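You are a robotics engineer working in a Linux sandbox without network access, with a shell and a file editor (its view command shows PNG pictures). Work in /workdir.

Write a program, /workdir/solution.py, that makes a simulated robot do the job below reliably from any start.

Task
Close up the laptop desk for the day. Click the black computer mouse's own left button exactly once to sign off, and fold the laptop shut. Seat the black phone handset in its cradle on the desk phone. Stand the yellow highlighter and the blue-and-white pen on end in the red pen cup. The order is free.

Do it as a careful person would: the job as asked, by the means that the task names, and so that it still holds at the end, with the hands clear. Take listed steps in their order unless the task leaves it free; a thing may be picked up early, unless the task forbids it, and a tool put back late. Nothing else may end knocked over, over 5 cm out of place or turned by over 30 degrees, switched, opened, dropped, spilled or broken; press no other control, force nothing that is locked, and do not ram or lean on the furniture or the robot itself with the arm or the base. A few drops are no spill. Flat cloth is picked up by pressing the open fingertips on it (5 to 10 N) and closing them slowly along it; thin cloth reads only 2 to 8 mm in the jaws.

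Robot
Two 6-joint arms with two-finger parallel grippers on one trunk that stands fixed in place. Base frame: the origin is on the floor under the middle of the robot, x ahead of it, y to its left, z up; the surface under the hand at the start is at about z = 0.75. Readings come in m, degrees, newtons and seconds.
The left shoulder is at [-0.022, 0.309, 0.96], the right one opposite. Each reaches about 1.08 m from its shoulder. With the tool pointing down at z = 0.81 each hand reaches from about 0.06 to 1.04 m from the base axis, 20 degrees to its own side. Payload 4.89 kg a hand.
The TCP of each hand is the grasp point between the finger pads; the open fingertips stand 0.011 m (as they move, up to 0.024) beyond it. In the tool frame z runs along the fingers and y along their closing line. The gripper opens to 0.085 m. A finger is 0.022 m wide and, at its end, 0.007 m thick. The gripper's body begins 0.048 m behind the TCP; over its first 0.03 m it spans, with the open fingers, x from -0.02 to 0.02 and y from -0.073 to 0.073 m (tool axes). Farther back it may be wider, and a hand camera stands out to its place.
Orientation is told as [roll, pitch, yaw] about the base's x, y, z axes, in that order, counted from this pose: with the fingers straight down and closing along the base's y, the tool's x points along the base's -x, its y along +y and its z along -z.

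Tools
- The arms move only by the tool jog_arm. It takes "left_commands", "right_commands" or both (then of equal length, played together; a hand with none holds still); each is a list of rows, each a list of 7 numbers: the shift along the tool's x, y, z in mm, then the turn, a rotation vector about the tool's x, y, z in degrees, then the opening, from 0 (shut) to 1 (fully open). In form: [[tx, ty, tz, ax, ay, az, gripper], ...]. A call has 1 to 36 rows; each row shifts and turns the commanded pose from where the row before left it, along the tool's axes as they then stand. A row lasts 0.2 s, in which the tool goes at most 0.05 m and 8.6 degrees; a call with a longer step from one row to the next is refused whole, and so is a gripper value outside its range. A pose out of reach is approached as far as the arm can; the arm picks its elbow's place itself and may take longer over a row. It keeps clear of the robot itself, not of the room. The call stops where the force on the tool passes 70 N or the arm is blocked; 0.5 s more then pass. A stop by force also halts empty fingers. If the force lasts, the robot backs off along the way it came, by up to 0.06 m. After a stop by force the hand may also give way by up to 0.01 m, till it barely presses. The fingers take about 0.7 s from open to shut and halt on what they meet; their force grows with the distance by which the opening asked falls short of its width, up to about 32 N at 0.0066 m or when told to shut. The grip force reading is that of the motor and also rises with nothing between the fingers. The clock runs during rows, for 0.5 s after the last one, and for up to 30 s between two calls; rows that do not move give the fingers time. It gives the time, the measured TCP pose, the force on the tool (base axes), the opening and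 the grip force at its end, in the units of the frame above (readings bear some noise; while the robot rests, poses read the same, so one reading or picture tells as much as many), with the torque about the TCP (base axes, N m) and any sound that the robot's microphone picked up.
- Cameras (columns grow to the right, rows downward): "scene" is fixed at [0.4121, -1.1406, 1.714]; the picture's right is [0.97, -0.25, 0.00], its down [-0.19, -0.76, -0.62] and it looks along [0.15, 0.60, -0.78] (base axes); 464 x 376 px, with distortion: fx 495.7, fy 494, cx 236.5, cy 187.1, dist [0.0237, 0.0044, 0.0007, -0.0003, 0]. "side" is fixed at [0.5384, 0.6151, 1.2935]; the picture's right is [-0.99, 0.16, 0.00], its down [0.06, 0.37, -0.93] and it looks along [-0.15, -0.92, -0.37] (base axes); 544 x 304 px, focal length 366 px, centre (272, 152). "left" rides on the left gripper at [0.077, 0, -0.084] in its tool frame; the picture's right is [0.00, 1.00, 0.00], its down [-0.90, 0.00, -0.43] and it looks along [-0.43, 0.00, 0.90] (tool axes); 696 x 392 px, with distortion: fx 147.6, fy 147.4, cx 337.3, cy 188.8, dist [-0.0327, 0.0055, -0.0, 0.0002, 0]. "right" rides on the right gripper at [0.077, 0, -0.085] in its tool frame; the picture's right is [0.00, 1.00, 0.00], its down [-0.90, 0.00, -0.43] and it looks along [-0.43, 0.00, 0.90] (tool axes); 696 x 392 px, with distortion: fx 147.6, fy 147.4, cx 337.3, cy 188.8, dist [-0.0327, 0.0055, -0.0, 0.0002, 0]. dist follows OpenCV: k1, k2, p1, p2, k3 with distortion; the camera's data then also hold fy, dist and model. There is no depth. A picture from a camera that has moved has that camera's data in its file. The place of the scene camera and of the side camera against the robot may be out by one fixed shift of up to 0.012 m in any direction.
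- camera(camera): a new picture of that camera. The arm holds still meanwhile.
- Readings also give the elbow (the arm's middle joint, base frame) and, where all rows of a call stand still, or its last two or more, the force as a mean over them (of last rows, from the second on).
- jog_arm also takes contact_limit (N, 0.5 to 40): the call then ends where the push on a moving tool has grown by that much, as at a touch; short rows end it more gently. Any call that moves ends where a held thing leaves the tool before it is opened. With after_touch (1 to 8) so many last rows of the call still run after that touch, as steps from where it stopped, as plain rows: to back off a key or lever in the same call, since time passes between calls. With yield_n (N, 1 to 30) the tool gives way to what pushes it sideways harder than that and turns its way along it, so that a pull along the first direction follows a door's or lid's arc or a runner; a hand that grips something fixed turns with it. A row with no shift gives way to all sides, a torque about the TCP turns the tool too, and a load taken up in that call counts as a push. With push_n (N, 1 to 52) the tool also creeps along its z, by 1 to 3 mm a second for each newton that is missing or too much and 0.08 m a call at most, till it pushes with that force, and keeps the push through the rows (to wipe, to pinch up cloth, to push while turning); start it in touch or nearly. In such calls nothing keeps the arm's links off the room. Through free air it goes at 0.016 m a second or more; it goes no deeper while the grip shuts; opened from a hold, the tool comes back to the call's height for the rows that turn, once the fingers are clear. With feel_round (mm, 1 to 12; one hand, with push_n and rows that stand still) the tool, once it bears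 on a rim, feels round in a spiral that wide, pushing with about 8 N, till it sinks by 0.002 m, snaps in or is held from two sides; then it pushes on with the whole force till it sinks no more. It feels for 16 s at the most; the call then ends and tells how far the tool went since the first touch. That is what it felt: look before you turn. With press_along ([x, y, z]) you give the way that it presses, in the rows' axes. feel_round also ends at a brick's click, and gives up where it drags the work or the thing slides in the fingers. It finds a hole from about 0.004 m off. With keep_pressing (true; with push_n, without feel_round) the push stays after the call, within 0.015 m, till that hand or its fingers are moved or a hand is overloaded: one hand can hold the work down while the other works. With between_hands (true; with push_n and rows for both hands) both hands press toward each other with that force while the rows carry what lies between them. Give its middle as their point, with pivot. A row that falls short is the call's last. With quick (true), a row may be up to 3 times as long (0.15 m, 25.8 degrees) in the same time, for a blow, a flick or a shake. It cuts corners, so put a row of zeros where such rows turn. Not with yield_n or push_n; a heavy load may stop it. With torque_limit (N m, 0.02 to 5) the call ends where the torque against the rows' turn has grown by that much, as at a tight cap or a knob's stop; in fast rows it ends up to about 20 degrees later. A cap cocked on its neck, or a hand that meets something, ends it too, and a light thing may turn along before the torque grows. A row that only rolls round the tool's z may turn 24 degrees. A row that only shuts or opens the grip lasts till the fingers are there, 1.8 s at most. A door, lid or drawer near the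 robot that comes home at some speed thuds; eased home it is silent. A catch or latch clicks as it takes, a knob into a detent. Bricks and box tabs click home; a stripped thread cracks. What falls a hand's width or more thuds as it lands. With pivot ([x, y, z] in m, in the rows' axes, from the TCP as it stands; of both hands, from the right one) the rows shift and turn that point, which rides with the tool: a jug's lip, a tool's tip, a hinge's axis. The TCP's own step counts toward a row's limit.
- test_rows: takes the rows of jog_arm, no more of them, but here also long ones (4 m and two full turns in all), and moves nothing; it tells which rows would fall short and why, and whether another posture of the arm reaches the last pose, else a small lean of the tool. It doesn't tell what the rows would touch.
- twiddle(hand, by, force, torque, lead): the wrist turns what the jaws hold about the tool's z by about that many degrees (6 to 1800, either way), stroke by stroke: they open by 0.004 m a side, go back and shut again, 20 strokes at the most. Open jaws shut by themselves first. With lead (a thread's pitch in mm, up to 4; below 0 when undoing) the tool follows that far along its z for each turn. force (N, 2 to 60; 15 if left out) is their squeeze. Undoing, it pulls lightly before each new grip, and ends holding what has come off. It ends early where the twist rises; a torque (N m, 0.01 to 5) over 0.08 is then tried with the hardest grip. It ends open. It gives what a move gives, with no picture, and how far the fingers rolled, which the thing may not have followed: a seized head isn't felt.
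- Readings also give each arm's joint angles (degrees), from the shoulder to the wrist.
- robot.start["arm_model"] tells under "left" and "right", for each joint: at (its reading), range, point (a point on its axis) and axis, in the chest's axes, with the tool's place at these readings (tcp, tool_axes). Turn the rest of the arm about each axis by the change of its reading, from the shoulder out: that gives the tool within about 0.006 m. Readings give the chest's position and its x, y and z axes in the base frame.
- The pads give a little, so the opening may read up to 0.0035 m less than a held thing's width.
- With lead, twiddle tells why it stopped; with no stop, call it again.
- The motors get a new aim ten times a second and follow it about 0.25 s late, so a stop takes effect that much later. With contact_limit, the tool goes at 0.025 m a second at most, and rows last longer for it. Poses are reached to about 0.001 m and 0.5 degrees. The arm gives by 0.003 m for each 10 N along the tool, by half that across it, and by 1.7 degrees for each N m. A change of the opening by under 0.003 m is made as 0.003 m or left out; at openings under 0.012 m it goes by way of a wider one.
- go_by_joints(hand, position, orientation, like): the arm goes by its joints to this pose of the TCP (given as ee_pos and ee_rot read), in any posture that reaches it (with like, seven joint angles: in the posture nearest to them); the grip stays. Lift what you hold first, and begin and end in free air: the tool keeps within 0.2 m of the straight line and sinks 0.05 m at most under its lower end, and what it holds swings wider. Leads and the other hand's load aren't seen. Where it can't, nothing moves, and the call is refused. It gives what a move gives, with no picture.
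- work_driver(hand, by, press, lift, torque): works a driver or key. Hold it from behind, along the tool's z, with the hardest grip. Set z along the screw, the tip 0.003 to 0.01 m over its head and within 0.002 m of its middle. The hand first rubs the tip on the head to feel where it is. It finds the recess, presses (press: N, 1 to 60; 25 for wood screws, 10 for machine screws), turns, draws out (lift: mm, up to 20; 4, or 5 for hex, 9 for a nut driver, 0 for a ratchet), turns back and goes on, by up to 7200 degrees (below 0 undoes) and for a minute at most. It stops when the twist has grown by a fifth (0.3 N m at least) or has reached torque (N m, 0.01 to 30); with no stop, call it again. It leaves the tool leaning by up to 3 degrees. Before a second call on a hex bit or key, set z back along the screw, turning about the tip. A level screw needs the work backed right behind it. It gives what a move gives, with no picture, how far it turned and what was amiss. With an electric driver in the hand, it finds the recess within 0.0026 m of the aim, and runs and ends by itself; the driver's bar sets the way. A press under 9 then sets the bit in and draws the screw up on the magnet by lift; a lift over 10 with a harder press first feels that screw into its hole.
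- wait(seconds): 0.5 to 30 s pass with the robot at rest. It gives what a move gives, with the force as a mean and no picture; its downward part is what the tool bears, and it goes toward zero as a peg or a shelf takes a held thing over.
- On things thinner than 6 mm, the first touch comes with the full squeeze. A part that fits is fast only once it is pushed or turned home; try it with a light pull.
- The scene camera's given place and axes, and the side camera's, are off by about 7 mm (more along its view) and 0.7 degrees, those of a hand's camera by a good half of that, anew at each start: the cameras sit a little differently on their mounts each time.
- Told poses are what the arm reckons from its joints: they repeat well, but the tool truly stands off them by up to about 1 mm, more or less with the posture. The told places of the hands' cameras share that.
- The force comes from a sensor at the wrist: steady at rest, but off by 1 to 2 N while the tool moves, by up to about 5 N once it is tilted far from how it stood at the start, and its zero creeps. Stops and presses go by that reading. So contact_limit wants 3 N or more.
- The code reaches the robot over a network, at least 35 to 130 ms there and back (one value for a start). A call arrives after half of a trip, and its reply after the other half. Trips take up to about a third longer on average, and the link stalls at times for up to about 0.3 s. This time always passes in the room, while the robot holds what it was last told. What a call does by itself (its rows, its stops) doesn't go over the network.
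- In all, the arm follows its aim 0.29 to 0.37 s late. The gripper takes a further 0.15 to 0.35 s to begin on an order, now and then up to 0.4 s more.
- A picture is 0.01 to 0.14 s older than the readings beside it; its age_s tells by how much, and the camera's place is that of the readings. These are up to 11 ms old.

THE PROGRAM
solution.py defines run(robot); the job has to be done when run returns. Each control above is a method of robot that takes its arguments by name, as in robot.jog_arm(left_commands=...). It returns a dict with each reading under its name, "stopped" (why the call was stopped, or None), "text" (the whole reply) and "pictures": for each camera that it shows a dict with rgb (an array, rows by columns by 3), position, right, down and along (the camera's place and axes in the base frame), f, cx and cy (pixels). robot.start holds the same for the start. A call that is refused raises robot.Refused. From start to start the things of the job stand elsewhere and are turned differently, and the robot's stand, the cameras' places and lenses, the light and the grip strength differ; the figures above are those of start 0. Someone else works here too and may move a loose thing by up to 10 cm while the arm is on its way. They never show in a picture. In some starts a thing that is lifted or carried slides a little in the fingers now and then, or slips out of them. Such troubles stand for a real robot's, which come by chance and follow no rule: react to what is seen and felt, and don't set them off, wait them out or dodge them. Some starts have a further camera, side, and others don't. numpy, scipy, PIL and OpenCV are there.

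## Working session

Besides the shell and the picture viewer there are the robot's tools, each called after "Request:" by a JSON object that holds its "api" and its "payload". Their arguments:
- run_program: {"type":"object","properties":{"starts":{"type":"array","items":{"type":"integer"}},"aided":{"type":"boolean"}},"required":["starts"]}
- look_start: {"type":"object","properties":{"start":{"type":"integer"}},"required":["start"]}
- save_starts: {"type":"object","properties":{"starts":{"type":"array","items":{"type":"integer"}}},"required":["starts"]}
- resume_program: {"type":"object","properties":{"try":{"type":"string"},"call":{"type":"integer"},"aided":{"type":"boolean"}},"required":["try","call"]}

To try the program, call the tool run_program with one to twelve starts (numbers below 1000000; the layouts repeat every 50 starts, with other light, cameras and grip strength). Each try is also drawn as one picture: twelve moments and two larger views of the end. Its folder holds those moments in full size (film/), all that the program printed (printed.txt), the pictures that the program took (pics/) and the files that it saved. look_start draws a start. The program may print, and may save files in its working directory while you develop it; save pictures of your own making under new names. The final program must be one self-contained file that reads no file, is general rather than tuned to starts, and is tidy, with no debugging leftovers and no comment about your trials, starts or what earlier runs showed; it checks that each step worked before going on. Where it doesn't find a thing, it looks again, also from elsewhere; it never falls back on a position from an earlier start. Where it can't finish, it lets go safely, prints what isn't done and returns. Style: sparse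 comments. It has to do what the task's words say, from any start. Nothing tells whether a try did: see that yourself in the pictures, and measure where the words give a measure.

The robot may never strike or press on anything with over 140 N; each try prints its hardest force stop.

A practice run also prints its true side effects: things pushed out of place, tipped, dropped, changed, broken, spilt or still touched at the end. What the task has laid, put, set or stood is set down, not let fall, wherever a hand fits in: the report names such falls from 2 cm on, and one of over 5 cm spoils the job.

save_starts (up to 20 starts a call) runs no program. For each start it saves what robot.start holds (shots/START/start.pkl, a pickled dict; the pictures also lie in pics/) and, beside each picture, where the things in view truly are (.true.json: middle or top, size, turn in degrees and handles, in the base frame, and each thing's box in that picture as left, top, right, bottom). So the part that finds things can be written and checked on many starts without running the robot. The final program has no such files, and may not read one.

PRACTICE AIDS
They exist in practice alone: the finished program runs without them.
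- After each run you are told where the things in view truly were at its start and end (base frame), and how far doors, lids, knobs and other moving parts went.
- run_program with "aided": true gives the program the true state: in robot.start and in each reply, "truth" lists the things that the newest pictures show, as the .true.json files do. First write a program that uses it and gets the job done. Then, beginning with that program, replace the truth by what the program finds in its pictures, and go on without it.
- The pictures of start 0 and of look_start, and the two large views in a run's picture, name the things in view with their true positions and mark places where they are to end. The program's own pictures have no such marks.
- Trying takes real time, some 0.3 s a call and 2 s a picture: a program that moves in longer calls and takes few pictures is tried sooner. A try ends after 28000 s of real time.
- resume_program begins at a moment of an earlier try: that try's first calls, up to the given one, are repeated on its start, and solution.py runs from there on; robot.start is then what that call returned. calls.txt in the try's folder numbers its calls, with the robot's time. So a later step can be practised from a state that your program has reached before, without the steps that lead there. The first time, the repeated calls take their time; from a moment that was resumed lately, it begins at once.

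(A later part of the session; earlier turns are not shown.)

```bash
cd /workdir && wc -l src/*.py && cat build.sh && cat src/desk.py
```

```text
  312 src/core.py
   79 src/debug.py
  325 src/desk.py
   48 src/fake_eye.py
    9 src/force.py
  462 src/job.py
   13 src/probe.py
  137 src/view.py
  126 src/vision.py
 1511 total
#!/bin/sh
# build.sh [harness ...]: the clean program, plus optional debug harness files from src/
cd /workdir; cat src/core.py src/view.py src/vision.py src/desk.py src/job.py > solution.py
for h in "$@"; do cat src/$h.py >> solution.py; done


# ---------------------------------------------------------------- the things

# One way that a thing can look: its coloured parts, the support that proves it, and its own frame above the desk.
Look = namedtuple("Look", "parts least rest", defaults=[np.eye(4)])
Sighting = namedtuple("Sighting", "margin frame look")


class Thing:
    """Sights are the heading, the angle from the vertical and the distance of each close look at its aim point."""

    def __init__(self, name, looks, yaws, sights, aim=(0, 0, 0), boxes=(), step=0.004):
        self.name, self.looks, self.yaws, self.step = name, looks, yaws, step
        self.sights, self.aim, self.boxes = sights, aim, boxes

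    def solids(self, T):
        return [Box(T, low, high) for low, high in self.boxes]


class PenCup(Thing):
    def solids(self, T):
        return [Cup(T[:3, 3])]


class Stick(Thing):
    """A long thing. Its frame has z along it toward its head and y across its wider side."""

    def __init__(self, name, looks, yaws, sights, size, slack=0):
        self.half, self.foot, self.slack = np.array(size) / 2, -size[2] / 2 * UP, slack
        super().__init__(name, looks, yaws, sights, boxes=[(-self.half, self.half)])

    def load(self, grasp):
        """The room that it takes in the hand, with slack for sliding in the fingers."""
        return balls(np.linalg.inv(grasp), self.half + self.slack * UP, min(self.half[0], 0.007))


FLAT, ON_EDGE = np.c_[UP, -Y, X], np.c_[Y, UP, X]
POCKET_FLOOR, POCKET_RIM = 0.012, 0.042
PEN_COLLAR, PEN_HOLD = 0.0238, 0.046  # from the pen's middle to its cap and to where it is held
BLUR = 0.002  # how far the cap's blue bleeds onto the barrel of the held pen
LID_LENGTH, LID_BACK, HINGE = 0.215, 0.005, np.array([0.109, 0, 0.024])
LID = block((-LID_LENGTH, -0.175, 0), (0, 0.175, LID_BACK))
DOME = rings(*((0.014 + 0.0187 * np.sin(a), 0.0536 * np.cos(a), 0.0307 * np.cos(a)) for a in np.linspace(-0.7, 1.3, 7)))
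PAD = np.vstack([rings((0.003, 0.04, 0.04)) + (x, y, 0) for x in (-0.05, 0.05) for y in (-0.07, 0.07)])
DISPLAY = np.array([(x, y, z) for x, z in ((0.037, 0.0792), (0.0601, 0.0891)) for y in (-0.1285, -0.0385)])
HANDSET_HEAD = block((-0.0117, -0.0216, 0.1), (0.0117, 0.0216, 0.148), 0.007)
SIGNAL_LIGHT = rings((0.0703, 0.0043, 0.0043)) + (0.0134, -0.1216, 0)

PHONE = Thing("phone",
              [Look([(block((-0.0887, -0.03, 0), (0.078, 0.03, POCKET_RIM)), "dark"), (DISPLAY, "pale"),
                     (SIGNAL_LIGHT, "pale")], 0.42)],
              range(-90, 91, 5), [(-50, 40, 0.27)], (0, -0.05, 0.05),
              [((-0.088, -0.03, 0), (0.08, 0.03, POCKET_RIM))]
              + [((x, -0.14, 0), (0.08, -0.032, z)) for x, z in ((-0.088, 0.055), (-0.04, 0.075), (0.01, 0.092))])
LAPTOP = Thing("laptop",
               [Look([(block((-0.106, -0.174, 0), (0.111, 0.174, top)), "dark")], 0.5) for top in (0.013, 0.028)],
               range(-30, 31, 3), [(-60, 35, 0.38), (20, 30, 0.38)], (0, 0, 0.02),
               [((-0.11, -0.175, 0), (0.115, 0.175, 0.018))])
MAT = Thing("mat", [Look([(PAD, "dark")], 0.6)], range(-90, 90, 5), [(-80, 20, 0.3), (30, 20, 0.3)])
MOUSE = Thing("mouse", [Look([(DOME, "on mat", "off mat")], 0.2)],
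              range(-80, 90, 10), [(-80, 20, 0.19), (30, 20, 0.19), (140, 20, 0.19)], (0, 0, 0.023),
              [((-0.053, -0.031, 0), (0.053, 0.031, 0.041))], 0.0025)
CUP = PenCup("cup", [Look([(rings((0, 0.031, 0.031), (0.1035, 0.0426, 0.0426)), "red")], 0.5)],
             [0], [(-150, 0, 0.2)], (0, 0, Cup.RIM - DESK))
STANDING = Look([(block((-0.0117, -0.0216, -0.002), (0.0117, 0.0216, 0.148), 0.007), "dark")], 0.42, pose(p=0.075 * UP))
FALLEN = [Look([(block((-0.074, -side, 0), (0.074, side, 2 * up - 0.0015), 0.007), "dark")], 0.68, pose(R, up * UP))
          for R, side, up in ((FLAT, 0.0216, 0.013), (ON_EDGE, 0.0117, 0.023))]
HANDSET = Stick("handset", [STANDING, *FALLEN],
                range(0, 180, 10), [(-140, 25, 0.26), (-60, 25, 0.26), (-15, 0, 0.26), (30, 25, 0.26)],
                (0.026, 0.046, 0.15), 0.025)
HIGHLIGHTER = Stick("highlighter",
                    [Look([(block((-0.0107, -side, 0), (0.0395, side, 2 * up - 0.0015)), "yellow"),
                           (block((-0.04, -side, 0), (-0.0107, side, 2 * up - 0.0015)), "dark")],
                          0.42, pose(R, up * UP))
                     for R, side, up in ((FLAT, 0.012, 0.008), (ON_EDGE, 0.008, 0.012))],
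                    range(0, 360, 12), [(0, 10, 0.22)], (0.016, 0.024, 0.081))
PEN = Stick("pen",
            [Look([(block((PEN_COLLAR, -0.0048, 0.004), (0.07, 0.0048, 0.006)), "blue"),
                   (block((-0.059, -0.004, 0.004), (PEN_COLLAR, 0.004, 0.006)), "pale")],
                  0.6, pose(FLAT, 0.0048 * UP))],
            range(0, 360, 5), [(0, 10, 0.22)], (0.0095, 0.0095, 0.14))


def furniture(phone):
    """What stands round the work, placed from the desk phone."""
    copier = phone @ placed(-0.185, -0.141, 0, 0)
    desk = copier @ placed(0, 0, 0, 50)
    return [Box(copier, (0, -0.39, 0), (0.36, 0, 0.275)), Box(copier, (0.003, -0.39, 0), (0.36, -0.007, 0.288)),
            Box(copier, (-0.025, -0.33, 0), (0, -0.06, 0.12)), Box(copier, (-0.043, -0.365, 0.2), (0, -0.02, 0.265)),
            Box(copier, (0.012, -0.39, 0.27), (0.35, -0.053, 0.34)),  # paper stack
            Box(desk, (0.365, -1, 0), (1, 2, 1)), Box(desk, (0.22, -1, 0.56), (1, 2, 1)),  # wall and shelf
            Box(desk, (-0.02, 0.09, 0.565), (0.4, 0.165, 0.7)),  # lamp
            Box(desk, (0.21, -0.4, 0), (0.4, -0.125, 0.44)),  # plant and its leaves
            Box(desk, (0.208, -0.2, 0.25), (0.4, -0.069, 0.37)), Box(desk, (0.228, -0.2, 0.165), (0.4, -0.074, 0.25)),
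            Box(desk @ placed(-0.037, 0.393, 0, 17), (0, 0, 0), (0.155, 0.45, 0.025)),  # keyboard
            Box(desk @ placed(-0.24, -0.035, 0, 35), (-0.08, -0.02, 0), (0.08, 0.02, 0.06)),  # stapler
            Box(desk, (0.12, 0.44, 0), (0.34, 0.72, 0.035))]  # cables


def lid_frame(laptop, angle):
    """Origin on the hinge, -x along the lid, z out of its back."""
    return laptop @ pose(turn(Y, angle), HINGE)


def split_at_mat(views, mat):
    """The black mouse shows by its sheen on the mat and by its darkness beside it."""
    for view in views:
        inside = view.covered(apply(mat, PAD), -3) & np.isfinite(view.layers["log"])
        log, share = (cv2.GaussianBlur(np.float32(np.where(inside, a, 0)), (0, 0), 4) for a in (view.layers["log"], 1))
        view.layers["on mat"] = np.where(inside, 3 + (view.layers["log"] - log / (share + 1e-6)) / 0.13, np.nan)
        view.layers["off mat"] = np.where(view.covered(apply(mat, PAD), 2), np.nan, view.layers["dark"])


def apart(A, B):
    return norm(A[:2, 3] - B[:2, 3])


# ---------------------------------------------------------------- keeping track

WORK_AREA = (0.2, -1.0), (1.05, 0.2)
TOUR = ((0.45, -0.56, 0, 0), (0.55, -0.52, -15, 35), (0.52, -0.46, -85, 25), (0.58, -0.42, -140, 20),
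        (0.44, -0.28, -140, 25), (0.46, -0.12, 0, 0), (0.48, -0.3, 70, 25))
TOUR_HEIGHT, CAMERA = 1.04, np.array([0.077, 0, -0.084])
SWINGS = (0, 20, -20, 40, -40, 70, -70, 110, -110, 150, -150)


class Desk:
    """Finds things with the hand's camera and tells the arm where they are."""

    def __init__(self, robot, arm):
        self.robot, self.arm = robot, arm
        self.mount, self.lid_angle, self.tours = np.eye(4), None, 0
        self.seen, self.misses, self.doubts, self.cup_holds = {}, Counter(), {}, {}

    def __getitem__(self, thing):
        return self.seen[thing].frame @ self.seen[thing].look.rest

    def look(self):
        self.arm.jog([[0] * 6])
        return View(self.robot.camera(camera="right")["pictures"]["right"], self.arm.pose, self.arm.width, self.mount)

    def tour(self):
        """Pictures of the whole desk, from other sides each time."""
        self.arm.open_if_empty()
        swing = SWINGS[self.tours % 3]
        self.tours += 1
        stops = (pose(pointing(heading + swing, tilt), (x, y, TOUR_HEIGHT)) for x, y, heading, tilt in TOUR)
        views = [self.look() for stop in stops if self.arm.reach(stop, 0.02)]
        if not views:
            raise Setback("there is no room to look round")
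        return views

    def in_sight(self, eye, target):
        ray = np.linspace(eye, (eye + target) / 2, 8)
        return all(shape.distance(ray).min() > 0.025 for shape in self.arm.obstacles["furniture"])

    def close_views(self, target, sights, swing=0):
        self.arm.open_if_empty()
        views = []
        for heading, zenith, distance in sights:
            for more, farther in sorted(product(SWINGS, (0, 0.04, 0.09)), key=lambda way: abs(way[0]) + 800 * way[1]):
                R, ray = (pointing(heading + swing + more, tilt) for tilt in (zenith - 10, zenith))
                eye = target - (distance + farther) * ray[:, 2]
                if self.in_sight(eye, target) and self.arm.reach(pose(R, eye - R @ CAMERA), 0.02):
                    views.append(self.look())
                    break
        if not views:
            raise Setback("there is no room for a close look")
        return views

    def survey(self):
        views = self.tour()
        self.mount = find_mount(views)
        for view in views:
            view.mount = self.mount
        for thing in (PHONE, LAPTOP, MAT, MOUSE, CUP, HANDSET, HIGHLIGHTER, PEN):
            if thing is not MOUSE or MAT in self.seen:
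                best = self.sightings(thing, views)[0]
                if best.margin > (0 if thing in (PHONE, MAT) else -0.12):
                    self.note(thing, best, views)
            if PHONE not in self.seen:
                raise Setback("the desk phone is not in sight")

    def prepare(self, thing, views):
        if thing is MOUSE:
            split_at_mat(views, fit(views, MAT.looks[0].parts, self[MAT]))
        return views

    def vacant(self, thing, point):
        """Whether nothing else that is known takes up this point."""
        others = [shape for name, group in self.arm.obstacles.items() if name != thing.name for shape in group]
        return not isinstance(thing, Stick) or min(shape.distance(point) for shape in others) > 0

    def candidates(self, thing, look, views, grid):
        if thing in self.seen and self.seen[thing].look is look:
            yield self.seen[thing].frame
        searches = [search(views, look.parts, grid, thing.yaws)]
        if look is STANDING:
            searches.append(search_post(views, grid))
        for frames in searches:
            yield from islice((T for T in frames if self.vacant(thing, (T @ look.rest)[:3, 3])), 12)

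    def sightings(self, thing, views, near=None):
        """The likeliest places of a thing, best first; a positive margin proves one."""
        self.prepare(thing, views)
        near = self[MAT] if near is None and thing is MOUSE else near
        grid = Grid(*(WORK_AREA if near is None else near[:2, 3] + [[-0.17], [0.17]]), thing.step)
        rough, found = [], []
        for look in thing.looks:
            for T in self.candidates(thing, look, views, grid):
                T = fit(views, look.parts, T, reaches=(4, 2))
                rough.append(Sighting(support(views, look.parts, T) - look.least, T, look))
        for _, T, look in sorted(rough, key=lambda s: -s.margin)[:6]:
            T = fit(views, look.parts, T)
            found.append(Sighting(support(views, look.parts, T) - look.least, T, look))
        found.sort(key=lambda s: -s.margin)
        return [s for i, s in enumerate(found) if all(apart(s.frame, better.frame) > 0.04 for better in found[:i])]

    def note(self, thing, sighting, views):
        if thing is PHONE and (PHONE not in self.seen or apart(self[PHONE], sighting.frame) < 0.02):
            self.arm.obstacles["furniture"] = furniture(sighting.frame)
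        self.seen[thing] = sighting
        T = self[thing]
        self.arm.obstacles[thing.name] = thing.solids(T)
        if thing is LAPTOP:
            self.lid_angle = max(range(0, 130), key=lambda angle: support(views, [(LID, "dark")], lid_frame(T, angle)))
            self.arm.obstacles["lid"] = [Box(lid_frame(T, self.lid_angle), (-0.22, -0.175, -0.006), (0, 0.175, 0.006))]
        if thing is CUP:
            self.arm.obstacles["cup contents"] = [Box(T @ at, -half, half) for at, half in self.cup_holds.values()]

    def expect(self, stick, T):
        """Notes where the hand has put a stick."""
        look = min(stick.looks, key=lambda look: abs(look.rest[2, 3] + DESK - T[2, 3]))
        self.note(stick, Sighting(0, placed(*T[:2, 3], DESK, bearing(T[:3, :3] @ look.rest[0, :3])), look), [])

    def guesses(self, thing):
        if thing in self.seen:
            yield self[thing]
        for _, T, look in [s for s in self.sightings(thing, self.tour()) if s.margin > -0.2][:3]:
            yield T @ look.rest

    def find(self, thing):
        """Measures a thing from close by; where it is gone, looks over the whole desk for it."""
        for guess in self.guesses(thing):
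            for _ in range(3):
                views = self.close_views(apply(guess, thing.aim), thing.sights, SWINGS[self.misses[thing] % 5])
                best, *others = self.sightings(thing, views, guess)
                proven = best.margin > max([0] + [other.margin + 0.08 for other in others])
                aimed, guess = guess, best.frame @ best.look.rest
                if proven and apart(aimed, guess) < 0.03:
                    self.note(thing, best, views)
                    return guess
                self.misses[thing] += not proven
                if best.margin < -0.1:
                    break
        raise Setback("the %s is not in sight" % thing.name)

    def confirm(self, thing):
        """A last look before the hand closes in. A place that was doubted and then found again stands."""
        views, (_, T, look) = self.prepare(thing, [self.look()]), self.seen[thing]
        parts = [(apply(lid_frame(np.eye(4), self.lid_angle), LID), "dark")] if thing is LAPTOP else look.parts
        now = fit(views, parts, T)
        if support(views, parts, now) < 0.4 or apart(now, T) > 0.008:
            if thing not in self.doubts or apart(self.doubts[thing], T) > 0.005:
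                self.doubts[thing] = T
                raise Setback("the %s has moved" % thing.name)

    def glimpse(self, thing):
        """Where a thing stands now, seen from where the hand is; if it is gone, the hand goes to look for it."""
        arm, views, (_, T, look) = self.arm, [self.look()], self.seen[thing]
        best = self.sightings(thing, views, T)[0]
        if best.margin > 0 and apart(best.frame, T) > 0.006:
            self.note(thing, best, views)
        elif best.margin <= 0 and support(views, look.parts, T) < 0:
            here, opening = arm.pose, arm.opening
            arm.rise(0.06)
            self.find(thing)
            arm.opening = opening
            arm.reach(here)
        return self[thing]

    def in_cup(self, stick):
        """Looks straight into the cup and notes the room that is taken there; true if the stick is among it."""
        cup, view = self.find(CUP), self.look()
        self.cup_holds = {}
        for inmate, reach in ((HIGHLIGHTER, 0.039), (PEN, 0.055)):
            top = Cup.FLOOR - DESK + 2 * inmate.half[2]
            points = Grid((-reach, -reach), (reach, reach), 0.002).at(top - 0.01)
            coloured = view.sample(inmate.looks[0].parts[0][1], apply(cup, points)) > 0.5
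            spots = points[coloured & (norm(points[..., :2], axis=2) < reach), :2]
            if sum(norm(spots, axis=1) < 0.039) > 8 and self.sightings(inmate, [view], cup)[0].margin < 0:
                middle, size, yaw = cv2.minAreaRect(np.float32([(0, 0), *spots]))
                self.cup_holds[inmate] = placed(*middle, top / 2, yaw), np.r_[size, top] / 2
        self.note(CUP, self.seen[CUP], [view])
        return stick in self.cup_holds

    def pen_in_hand(self, tool):
        """The pen can slide or droop in the fingers. Its cap shows the one, and its tip before the cup the other."""
        view, held = self.look(), np.linalg.inv(tool)

        def across(layer, points):
            return view.sample(layer, apply(view.tool, np.array(points)[:, None] + np.outer(range(-3, 4), 0.001 * Y)))

        slides = np.arange(0.02, -0.006, -0.001)
        capped = np.median(across("blue", apply(held, np.outer(PEN_COLLAR - BLUR - slides, UP))), 1) > 0.5
        slid, pivot = held @ pose(p=-slides[capped.argmax()] * UP), pose(p=apply(held, PEN_HOLD * UP))
        trials = [pivot @ pose(turn(Y, angle)) @ np.linalg.inv(pivot) @ slid for angle in range(-35, 12)]
        tips = [apply(T, PEN.foot + 0.002 * UP) for T in trials]
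        pale, red, yellow = (across(layer, tips) for layer in ("pale", "red", "yellow"))
        past_tip = ~((pale > 0.6) & (red < 1) & (yellow < 1)).any(1)
        return np.linalg.inv(trials[past_tip.argmax()]) if capped.any() and past_tip.any() else tool

    def earpiece_end(self):
        """1 or -1 for the end of the lying handset that shows the pale earpiece, 0 if neither does."""
        bars = [[(HANDSET.half[0], y / 1000, z) for y in range(-8, 9, 2)] for z in (0.051, 0.041, -0.041, -0.051)]
        step = self.look().sample("log", apply(self[HANDSET], bars)).mean(1) @ (1, -1, 1, -1)
        return np.sign(step) if abs(step) > 0.25 else 0

    def in_cradle(self):
        """Whether the handset's head shows where it is when the handset stands in the pocket."""
        seated, parts = self[PHONE] @ pose(p=POCKET_FLOOR * UP), [(HANDSET_HEAD, "dark")]
        views = self.close_views(apply(seated, 0.08 * UP), [(-20, 50, 0.27)])
        now = fit(views, parts, seated)
        return support(views, parts, now) > 0.48 and apart(now, seated) < 0.012
```

```bash
cd /workdir && cat src/job.py
```

```text
# ---------------------------------------------------------------- grasps

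HOVER, JAW_PLAY = 0.06 * UP, 0.024
# Tilts of the fingers, and how far from the head they take hold. The highlighter is shorter than the cup is deep.
HEAD_GRASPS = {HIGHLIGHTER: ((60, 50), [0.014]), PEN: ((40, 30, 20, 10), [PEN.half[2] - PEN_HOLD]),
               HANDSET: ((45, 35, 25, 15), (0.055, 0.04))}

# The tool's pose in the stick's frame, and the width between the jaws.
Grasp = namedtuple("Grasp", "tool width")


def lying(T):
    return abs(T[2, 2]) < 0.7


def side_grasps(stick, T, tilts, depths, ends=(1,), rolls=(180,)):
    """Takes a lying stick from the side of one end, with a corner of the pads down at the desk."""
    for end, roll, tilt, depth in product(ends, rolls, tilts, depths):
        along = -end * T[:3, 2]
        width, height = (2 * abs(axis @ T[:3, :3]) @ stick.half for axis in (np.cross(UP, along), UP))
        R = pointing(bearing(along), tilt, roll)
        corner = T[:3, 3] - along * (stick.half[2] - depth) + (0.001 - height / 2) * UP
        tcp = corner - R @ (0.011 * np.cos(np.radians(roll)), 0, fingertip(width))
        if (tcp + R @ CAMERA)[2] > DESK + 0.03:
            yield Grasp(np.linalg.inv(T) @ pose(R, tcp), width)


def head_grasps(stick, T):
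    return side_grasps(stick, T, *HEAD_GRASPS[stick])


def top_grasp(heading, tilt, roll=0):
    """Takes the standing handset near its head."""
    R = pointing(heading, tilt, roll)
    width = 2 * abs(R[:, 1]) @ HANDSET.half
    return Grasp(pose(R, (HANDSET.half[2] - 0.025) * UP - R @ (0, 0, fingertip(width) - 0.017)), width)


def on_end(stick, grasp, foot, heading, lean=0, toward=0):
    """The tool pose that stands a held stick on foot, with the fingers pointing along the heading."""
    up = grasp.tool[2, :3]
    ahead = UP - up[2] * up
    ahead /= norm(ahead)
    R = turn(level(toward + 90), lean) @ turn(UP, heading) @ np.array([ahead, np.cross(up, ahead), up])
    return pose(R, foot - R @ apply(np.linalg.inv(grasp.tool), stick.foot))


def leaning(foot, side, back):
    R = turn(X, -side) @ turn(Y, -back)
    return pose(R, foot + HANDSET.half[2] * R[:, 2])


def best_first(options):
    return sorted(options, key=lambda option: -option[0])


# ---------------------------------------------------------------- the job

ATTEMPTS = 6
PARKED = pose(pointing(0), (0.42, 0.48, 1.2))
BUTTON = np.array([0.043, 0.019, 0.034])  # where the shut fingertips meet the mouse, in its frame
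BESIDE_POCKET, OVER_RIM, OVER_CUP = -0.03, 0.008, 0.125
# Ways to stand in the cup: the side, counted from the fingers' heading, how far out the foot is, and the lean.
STANCES = {HIGHLIGHTER: [(0, 0.004, 14), (0, 0.01, 14)] + [(side, 0.012, 14) for side in (60, -60, 110, -110)],
           PEN: [(side, 0.019, 6) for side in range(0, 360, 45)]}
BACKED_OFF = pose(p=-0.05 * UP)
PECKS = ((0, 0), (0.004, 0), (-0.004, 0), (0, 0.004), (0, -0.004), (0.008, 0), (-0.008, 0),
         (0.004, 0.004), (-0.004, 0.004), (-0.004, -0.004), (0.004, -0.004))


class Job:
    def __init__(self, robot):
        self.robot, self.arm = robot, Arm(robot)
        self.desk = Desk(robot, self.arm)
        self.held = self.taken_from = None
        self.last_foot, self.tried = {HANDSET: np.zeros(3)}, set()

    # ------------------------------------------------------------ carrying

    def approach_room(self, stick, T, grasp):
        goal = T @ grasp.tool
        return self.arm.path_clearance(line(goal, shifted(goal, HOVER)), opening=grasp.width + JAW_PLAY,
                                       ignore=(stick.name, "desk"))

    def can_carry(self, stick, T, grasp, goal):
        lifted = shifted(T @ grasp.tool, HOVER)
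        return (self.arm.route(lifted, opening=grasp.width + JAW_PLAY) is not None and self.arm.route(
            goal, lifted, opening=grasp.width, load=stick.load(grasp.tool), ignore=(stick.name,)) is not None)

    def pick(self, stick, T, grasp):
        """Takes the stick at T and lifts it; gives the grasp as it came out."""
        arm, goal = self.arm, T @ grasp.tool
        arm.opening = grasp.width + JAW_PLAY
        if lying(T):
            for height in (0.115 * UP, HOVER):
                if CUP in self.desk.seen and arm.reach(shifted(goal, height)):
                    self.desk.glimpse(CUP)
        arm.travel(shifted(goal, HOVER))
        self.desk.confirm(stick)
        if self.approach_room(stick, T, grasp) < 0.003:
            raise Setback("something has come in the way of the hand")
        ready = shifted(goal, 0.006 * lying(T) * UP)
        if not arm.move(ready, 0.005, contact_limit=5):
            raise Setback("the fingers met something beside the " + stick.name)
        arm.settle(ready)
        if lying(T):
            arm.lower(0.012, 3)
            arm.ease(0.0007 - goal[2, 2] * (fingertip(grasp.width) - fingertip(arm.opening)))
        self.held, self.taken_from, arm.load_width = stick, arm.pose, grasp.width
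        self.last_foot[stick] = apply(T, stick.foot)
        arm.grip(0)
        if not 2 * stick.half[0] - 0.004 < arm.width < grasp.width + 0.01:
            raise Setback("the fingers missed the " + stick.name)
        grasp = Grasp(np.linalg.inv(T) @ arm.pose, arm.width)
        arm.load, arm.load_width = stick.load(grasp.tool), arm.width
        del arm.obstacles[stick.name]
        arm.move(shifted(arm.pose, HOVER))
        return grasp

    def let_go(self, gap, away):
        arm = self.arm
        self.last_foot[self.held] = apply(arm.pose @ np.linalg.inv(self.taken_from), self.last_foot[self.held])
        self.held, arm.load = None, NO_LOAD
        arm.grip(arm.load_width + gap)
        arm.move(shifted(arm.pose, away), 0.01)

    def set_down(self, place):
        arm = self.arm
        arm.travel(shifted(place, HOVER))
        if arm.move(shifted(place, 0.02 * UP), 0.005, contact_limit=4):
            arm.lower(0.03, 3)
        arm.ease()
        self.let_go(0.016, HOVER)

    def free_spots(self, stick):
        """Bare points of the desk before the arm, and the room round each for the stick and the hand above it."""
        points = Grid((0.4, -0.75), (0.66, -0.3), 0.02).at(DESK).reshape(-1, 3)
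        if MAT in self.desk.seen:
            points = points[Box(self.desk[MAT], PAD.min(0), PAD.max(0)).distance(points) > 0.045]
        shapes = [s for name, group in self.arm.obstacles.items() if name not in ("desk", stick.name) for s in group]
        rooms = [np.minimum(shape.distance(points), shape.distance(points + 0.22 * UP) - 0.12) for shape in shapes]
        return points, np.min(rooms, 0)

    def move_aside(self, stick, T, grasps, places_for):
        """Sets a stick down where the hand has most room, preferring earlier grasps; false if it cannot."""
        arm, options = self.arm, []
        for rank, grasp in enumerate(grasps):
            room, places = self.approach_room(stick, T, grasp), places_for(grasp)
            if room > 0.004:
                rooms = np.minimum(arm.clearance(places, grasp.width + JAW_PLAY, ignore=(stick.name, "desk")), 0.03)
                scores = min(room, 0.02) + rooms - 0.00005 * arm.swing(T @ grasp.tool, places) - 0.0003 * rank
                options += [(score, grasp, place) for score, place, far in zip(scores, places, rooms) if far > 0.008]
        for _, grasp, place in best_first(options)[:20]:
            if self.can_carry(stick, T, grasp, shifted(place, HOVER)):
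                goal = place @ np.linalg.inv(grasp.tool)
                self.set_down(goal @ self.pick(stick, T, grasp).tool)
                self.desk.expect(stick, goal)
                return True
        return False

    def lay_aside(self, stick, T):
        """Lays a cornered stick on a free spot, turned so that the hand can get at its head."""
        spots, rooms = self.free_spots(stick)
        spots = spots[rooms >= min(rooms.max(), stick.half[2] + 0.01)] + (T[2, 3] - DESK) * UP
        goals = np.array([pose(turn(UP, yaw) @ T[:3, :3], spot) for spot, yaw in product(spots, range(0, 360, 15))])
        then = next(head_grasps(stick, T))
        rooms = self.arm.clearance(goals @ then.tool, then.width + JAW_PLAY, ignore=(stick.name, "desk"))
        goals = goals[rooms > min(rooms.max() - 0.004, 0.02)]
        grasps = side_grasps(stick, T, (0, 15, 30, 45), (stick.half[2], 0.02, 0.008), (1, -1), (180, 0))
        if not self.move_aside(stick, T, grasps, lambda grasp: goals[::len(goals) // 20 + 1] @ grasp.tool):
            raise Setback("there is no room to take the " + stick.name)

    def recover(self):
        """Leaves the hand empty and clear of the desk."""
        arm = self.arm
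        try:
            if len(arm.load):
                arm.rise(min(0.05, max(TOUR_HEIGHT - arm.pose[2, 3], 0)))
                self.set_down(self.taken_from)
        except Setback:
            if len(arm.load):
                arm.load = NO_LOAD
                arm.lower(arm.pose[2, 3] - DESK, 3, 0.005)
        if self.held:
            self.let_go(0.012, HOVER)
        elif arm.pose[2, 3] < TOUR_HEIGHT - 0.1:
            arm.move(shifted(arm.pose, HOVER))

    # ------------------------------------------------------------ handset

    def cradle_way(self, grasp):
        """A score and the tool's poses beside, over and in the pocket. Leaning clears the copier and the plant."""
        ways = list(product((4, 6, 8, 10), (0, 2, 4), (0, 0.005, 0.01), (0, 2, 4)))
        stops = []
        for side, back, drop, more in ways:
            foot = POCKET_FLOOR + drop + 0.0003 * side
            offset = np.tan(np.radians((back, -side, 0))) * (POCKET_RIM - foot) / 2
            stops.append([leaning((BESIDE_POCKET, 0, POCKET_RIM + 0.0003 * side), side, 0),
                          leaning((0, 0, POCKET_RIM + OVER_RIM), side, back + more),
                          leaning(offset + foot * UP, side, back)])
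        stops = self.desk[PHONE] @ np.array(stops) @ grasp.tool
        rooms = self.arm.clearance(stops.reshape(-1, 4, 4), 0.062, NO_LOAD, ("handset",)).reshape(-1, 3).min(1)
        scores = np.interp(rooms, (0, 0.005, 0.012), (0, 0.015, 0.022)) - np.array(ways) @ (0.001, 0.001, 0.6, 0.0005)
        scores[rooms < 0.001] = -1
        return scores.max(), stops[scores.argmax()]

    def cradle_grasp(self, T):
        """A pose of the standing handset and a grasp that leads from there to the cradle, or None."""
        options = []
        for tilt in range(12, 27, 2):
            grasp = top_grasp(0, tilt)
            score, (beside, _, seat) = self.cradle_way(grasp)
            for H in (T, T @ pose(turn(UP, 180))):
                room = self.approach_room(HANDSET, H, grasp)
                if room > 0.008 and score > -1:
                    swing = self.arm.swing(H @ grasp.tool, [seat])[0]
                    options.append((score + 0.5 * min(room, 0.025) - 0.00002 * swing, H, grasp, beside))
        for _, H, grasp, beside in best_first(options):
            if self.can_carry(HANDSET, H, grasp, beside @ BACKED_OFF):
                return H, grasp

    def restand_handset(self, T):
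        """Stands a fallen or cornered handset on a free spot. Its head shows the earpiece, or else fell farther."""
        if lying(T):
            head = self.desk.earpiece_end() or T[:3, 2] @ (T[:3, 3] - self.last_foot[HANDSET])
            T = T if head > 0 else T @ pose(turn(X, 180))
            grasps = head_grasps(HANDSET, T)
        else:
            ways = product((10, 25, 40, 55), range(0, 360, 90), (0, 180))
            grasps = (top_grasp(heading, tilt, roll) for tilt, heading, roll in ways)
        spots, rooms = self.free_spots(HANDSET)
        spot, yaws = spots[rooms.argmax()], range(0, 360, 30)
        if not self.move_aside(HANDSET, T, grasps, lambda grasp: [on_end(HANDSET, grasp, spot, a) for a in yaws]):
            if not lying(T):
                raise Setback("there is no room to take the handset")
            self.lay_aside(HANDSET, T)

    def lower_into_cradle(self, grasp):
        arm, phone = self.arm, self.desk[PHONE]
        score, (beside, entry, seat) = self.cradle_way(grasp)
        if score == -1 or abs(grasp.width - 2 * HANDSET.half[1]) > 0.004:
            raise Setback("the handset sits badly in the fingers")
        arm.travel(beside @ BACKED_OFF)
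        # A touch on the cradle's top tells how far the handset has slid in the fingers.
        if arm.move(beside, 0.003, contact_limit=4) and not arm.lower(0.01, 4):
            raise Setback("the cradle was not felt")
        slide = pose(p=max(arm.pose[2, 3] - beside[2, 3], 0) * grasp.tool[2, :3])
        entry, seat = entry @ slide, seat @ slide
        for u, v in PECKS:
            offset = phone[:3, :3] @ (u, v, 0)
            arm.rise(entry[2, 3] - arm.pose[2, 3])
            arm.settle(shifted(entry, offset))
            if arm.move(shifted(seat, offset), 0.0015, contact_limit=4):
                arm.lower(0.003, 4)
            if arm.pose[2, 3] < entry[2, 3] - OVER_RIM - 0.014:
                arm.ease()
                self.let_go(0.016, 0.055 * UP - 0.02 * phone[:3, 0])
                arm.obstacles["handset"] = HANDSET.solids(phone @ leaning(POCKET_FLOOR * UP, 0, 0))
                return
        raise Setback("the handset does not go into the pocket")

    def seat_handset(self):
        desk = self.desk
        if HANDSET in self.tried and desk.in_cradle():
            return
        desk.find(PHONE)
        T, plan = desk.find(HANDSET), None
        if not lying(T):
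            self.last_foot[HANDSET], plan = apply(T, HANDSET.foot), self.cradle_grasp(T)
        if not plan:
            self.restand_handset(T)
            raise Setback("the handset had to be put on a free spot first")
        grasp = self.pick(HANDSET, *plan)
        self.tried.add(HANDSET)
        self.lower_into_cradle(grasp)
        if not desk.in_cradle():
            raise Setback("the handset does not stand in its cradle")

    # ------------------------------------------------------------ mouse

    def click_mouse(self):
        arm, desk = self.arm, self.desk
        if MAT not in desk.seen:
            desk.find(MAT)
        mouse = desk.find(MOUSE)
        arm.opening = 0
        presses = [mouse @ pose(pointing(heading), BUTTON + fingertip(0) * UP) for heading in (0, 180)]
        press = next((T for T in presses if arm.reach(shifted(T, 0.03 * UP))), None)
        if press is None:
            raise Setback("there is no room over the mouse")
        desk.confirm(MOUSE)
        clicks, limit = arm.clicks, 12 if MOUSE in self.tried else 7
        self.tried.add(MOUSE)
        if arm.move(shifted(press, 0.008 * UP), 0.005, contact_limit=4) and arm.clicks == clicks:
            arm.settle(shifted(press, 0.008 * UP))
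            arm.jog([[0, 0, 1.5, 0, 0, 0]] * 12 + [[0, 0, -10, 0, 0, 0]] * 3, contact_limit=limit, after_touch=3)
        arm.move(shifted(press, 0.05 * UP))
        if arm.clicks == clicks:
            raise Setback("the mouse did not click")

    # ------------------------------------------------------------ laptop

    def lid_stroke(self, offset, tilt, roll):
        """The side of the shut fingers bears on the lid's edge, holding the base down; then their tips take over."""
        laptop, start = self.desk[LAPTOP], self.desk.lid_angle + 10
        R, lap, path = pointing(bearing(laptop[:3, 0]), tilt, roll), 0.018, []
        underside = -0.011 * np.sign(R[2, 0])
        for angle in np.linspace(start, 0, int(start / 1.5) + 2):
            by_edge = angle > 90 - tilt
            spot = apply(lid_frame(laptop, angle), (lap * (not by_edge) - LID_LENGTH, offset, LID_BACK))
            path.append(pose(R, spot - R @ (underside, 0, fingertip(0) - lap * by_edge)))

    def close_laptop(self):
        arm, desk = self.arm, self.desk
        desk.find(LAPTOP)
        arm.opening, options = 0, []
        for offset, tilt, roll in product(np.linspace(-0.12, 0.12, 9), (50, 40, 25), (0, 180)):
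            path = self.lid_stroke(offset, tilt, roll)
            room = arm.path_clearance(path[::3], ignore=("lid", "laptop"))
            if room > 0.008:
                options.append((min(room, 0.03) - 0.08 * abs(offset) + 0.001 * tilt, path))
        for _, path in best_first(options)[:6]:
            if arm.reach(shifted(path[0], 0.025 * UP)):
                break
        else:
            raise Setback("there is no room to fold the lid")
        desk.confirm(LAPTOP)
        if not arm.move(path[0], 0.005, contact_limit=8):
            raise Setback("the fingers met something behind the lid")
        arm.follow(path, contact_limit=40)
        for _ in range(3):
            gap = arm.pose[2, 3] - path[-1][2, 3]
            if gap > 0.02 or arm.force[2] > 45 or (arm.lower(0.008, 7) and gap < 0.003):
                break
        gap = arm.pose[2, 3] - path[-1][2, 3]
        arm.move(shifted(arm.pose, 0.05 * UP - 0.04 * path[-1][:3, 2]))
        desk.find(LAPTOP)
        if gap > 0.004 or desk.lid_angle > 8:
            raise Setback("the lid is still open")

    # ------------------------------------------------------------ pens

    def cup_places(self, stick, grasp):
        """Scores, tool poses and heights over the floor at which the held stick can be let go in the cup."""
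        arm, floor = self.arm, np.r_[self.desk[CUP][:2, 3], Cup.FLOOR + stick.half[0] / 4]
        places = [on_end(stick, grasp, floor + out * level(heading + side), heading, lean, heading + side)
                  for heading, (side, out, lean) in product(range(0, 360, 15), STANCES[stick])]
        drops = np.array([0, 0.003, 0.006, 0.009, 0.012, 0.03, 0.06, OVER_CUP])
        poses = [shifted(T, drop * UP) for T in places for drop in drops]
        opening, load, wall = grasp.width + 0.008, stick.load(grasp.tool), Cup(floor, hollow=True)
        tight = arm.clearance(poses, opening, load, ("cup", "desk", stick.name), [wall]).reshape(-1, len(drops))
        wide = arm.clearance(poses, opening, NO_LOAD, ("cup", "cup contents", stick.name)).reshape(-1, len(drops))
        for T, rooms, far in zip(places, tight, wide.min(1)):
            rooms = np.minimum.accumulate(rooms[::-1])[::-1]
            fits = np.nonzero(rooms[:5] > 0.002)[0]
            if len(fits) and far > 0.012:
                drop = drops[fits[0]]
                yield min(far, 0.03) - 1.5 * drop + 2 * min(rooms[fits[0]], 0.006), shifted(T, drop * UP), drop

    def cup_grasp(self, stick, T):
        """A grasp that leads from T to the cup, or None."""
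        options = []
        for grasp in head_grasps(stick, T):
            room = self.approach_room(stick, T, grasp)
            places = list(self.cup_places(stick, grasp)) if room > 0.006 else []
            swings = self.arm.swing(T @ grasp.tool, [place for _, place, _ in places])
            options += [(score + min(room, 0.025) - 0.0001 * swing, grasp, place, drop)
                        for (score, place, drop), swing in zip(places, swings)]
        for _, grasp, place, drop in best_first(options)[:20]:
            if self.can_carry(stick, T, grasp, shifted(place, (OVER_CUP - drop) * UP)):
                return grasp

    def hover_over_cup(self, stick, grasp):
        arm = self.arm
        options = [(score - 0.0001 * arm.swing(arm.pose, [place])[0], place, drop)
                   for score, place, drop in self.cup_places(stick, grasp)]
        for _, place, drop in best_first(options)[:12]:
            if arm.reach(shifted(place, (OVER_CUP - drop) * UP)):
                return place, drop
        raise Setback("there is no room over the cup")

    def check_pen(self, grasp):
        """Holds the pen's tip before the cup; gives the grasp, or a new one if the pen has moved in the fingers."""
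        arm, tip = self.arm, np.linalg.inv(grasp.tool) @ pose(p=PEN.foot)
        rim, ahead = apply(self.desk[CUP], CUP.aim), level(bearing(arm.pose[:3, 2]))
        if any(arm.reach(shifted(arm.pose, rim + 0.02 * UP - back * ahead - (arm.pose @ tip)[:3, 3]))
               for back in (0.04, 0.02)):
            tool = self.desk.pen_in_hand(grasp.tool)
            if norm((tool @ tip)[:3, 3] - PEN.foot) > 0.007:
                arm.load = PEN.load(tool)
                return Grasp(tool, grasp.width)
        return grasp

    def lower_into_cup(self, stick, grasp):
        arm, desk = self.arm, self.desk
        for _ in range(5):
            cup, planned = desk[CUP], grasp
            place, drop = self.hover_over_cup(stick, grasp)
            if apart(desk.glimpse(CUP), cup) > 0.001:
                continue
            grasp = self.check_pen(grasp) if stick is PEN else grasp
            if grasp is not planned:
                continue
            over, standing = shifted(place, (OVER_CUP - drop) * UP), place @ np.linalg.inv(grasp.tool)
            arm.settle(over)
            if arm.move(shifted(place, 0.015 * UP), 0.005, contact_limit=3):
                arm.lower(0.015 if drop else 0.017, 3)
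            if arm.pose[2, 3] < place[2, 3] + 0.018 - drop:
                self.let_go(0.008, 0.05 * UP - 0.02 * place[:3, 2])
                arm.obstacles["cup contents"] += stick.solids(standing)
                return
            arm.move(over)
            arm.obstacles["cup contents"].append(Box(standing, -stick.half, stick.half * (1, 1, 0)))
        raise Setback("the %s does not go into the cup" % stick.name)

    def stand_in_cup(self, stick):
        desk = self.desk
        if desk.in_cup(stick):
            return
        T = desk.find(stick)
        desk.glimpse(CUP)
        grasp = self.cup_grasp(stick, T)
        if not grasp:
            self.lay_aside(stick, T)
            raise Setback("the %s had to be laid on a free spot first" % stick.name)
        self.lower_into_cup(stick, self.pick(stick, T, grasp))
        if not desk.in_cup(stick):
            raise Setback("the %s does not stand in the cup" % stick.name)

    # ------------------------------------------------------------ all of it

    def attempt(self, step):
        for _ in range(ATTEMPTS):
            try:
                step()
                return True
            except (Setback, self.robot.Refused) as trouble:
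                print("Setback:", trouble)
                self.recover()
        return False

    def start(self):
        self.arm.follow(line(self.arm.pose_of("left"), PARKED, 0.04), hand="left")
        self.desk.survey()

    def run(self):
        """What fails is tried again at the end, and the cup is then looked into once more."""
        steps = {"seat the handset": self.seat_handset, "click the mouse": self.click_mouse,
                 "shut the laptop": self.close_laptop}
        pens = {"stand the %s in the cup" % stick.name: partial(self.stand_in_cup, stick)
                for stick in (HIGHLIGHTER, PEN)}
        left = {**steps, **pens}
        for _ in range(2 if self.attempt(self.start) else 0):
            left = {name: step for name, step in {**left, **pens}.items() if not self.attempt(step)}
        print("Not done: " + ", ".join(left) if left else "All done.")


def run(robot):
    Job(robot).run()
```

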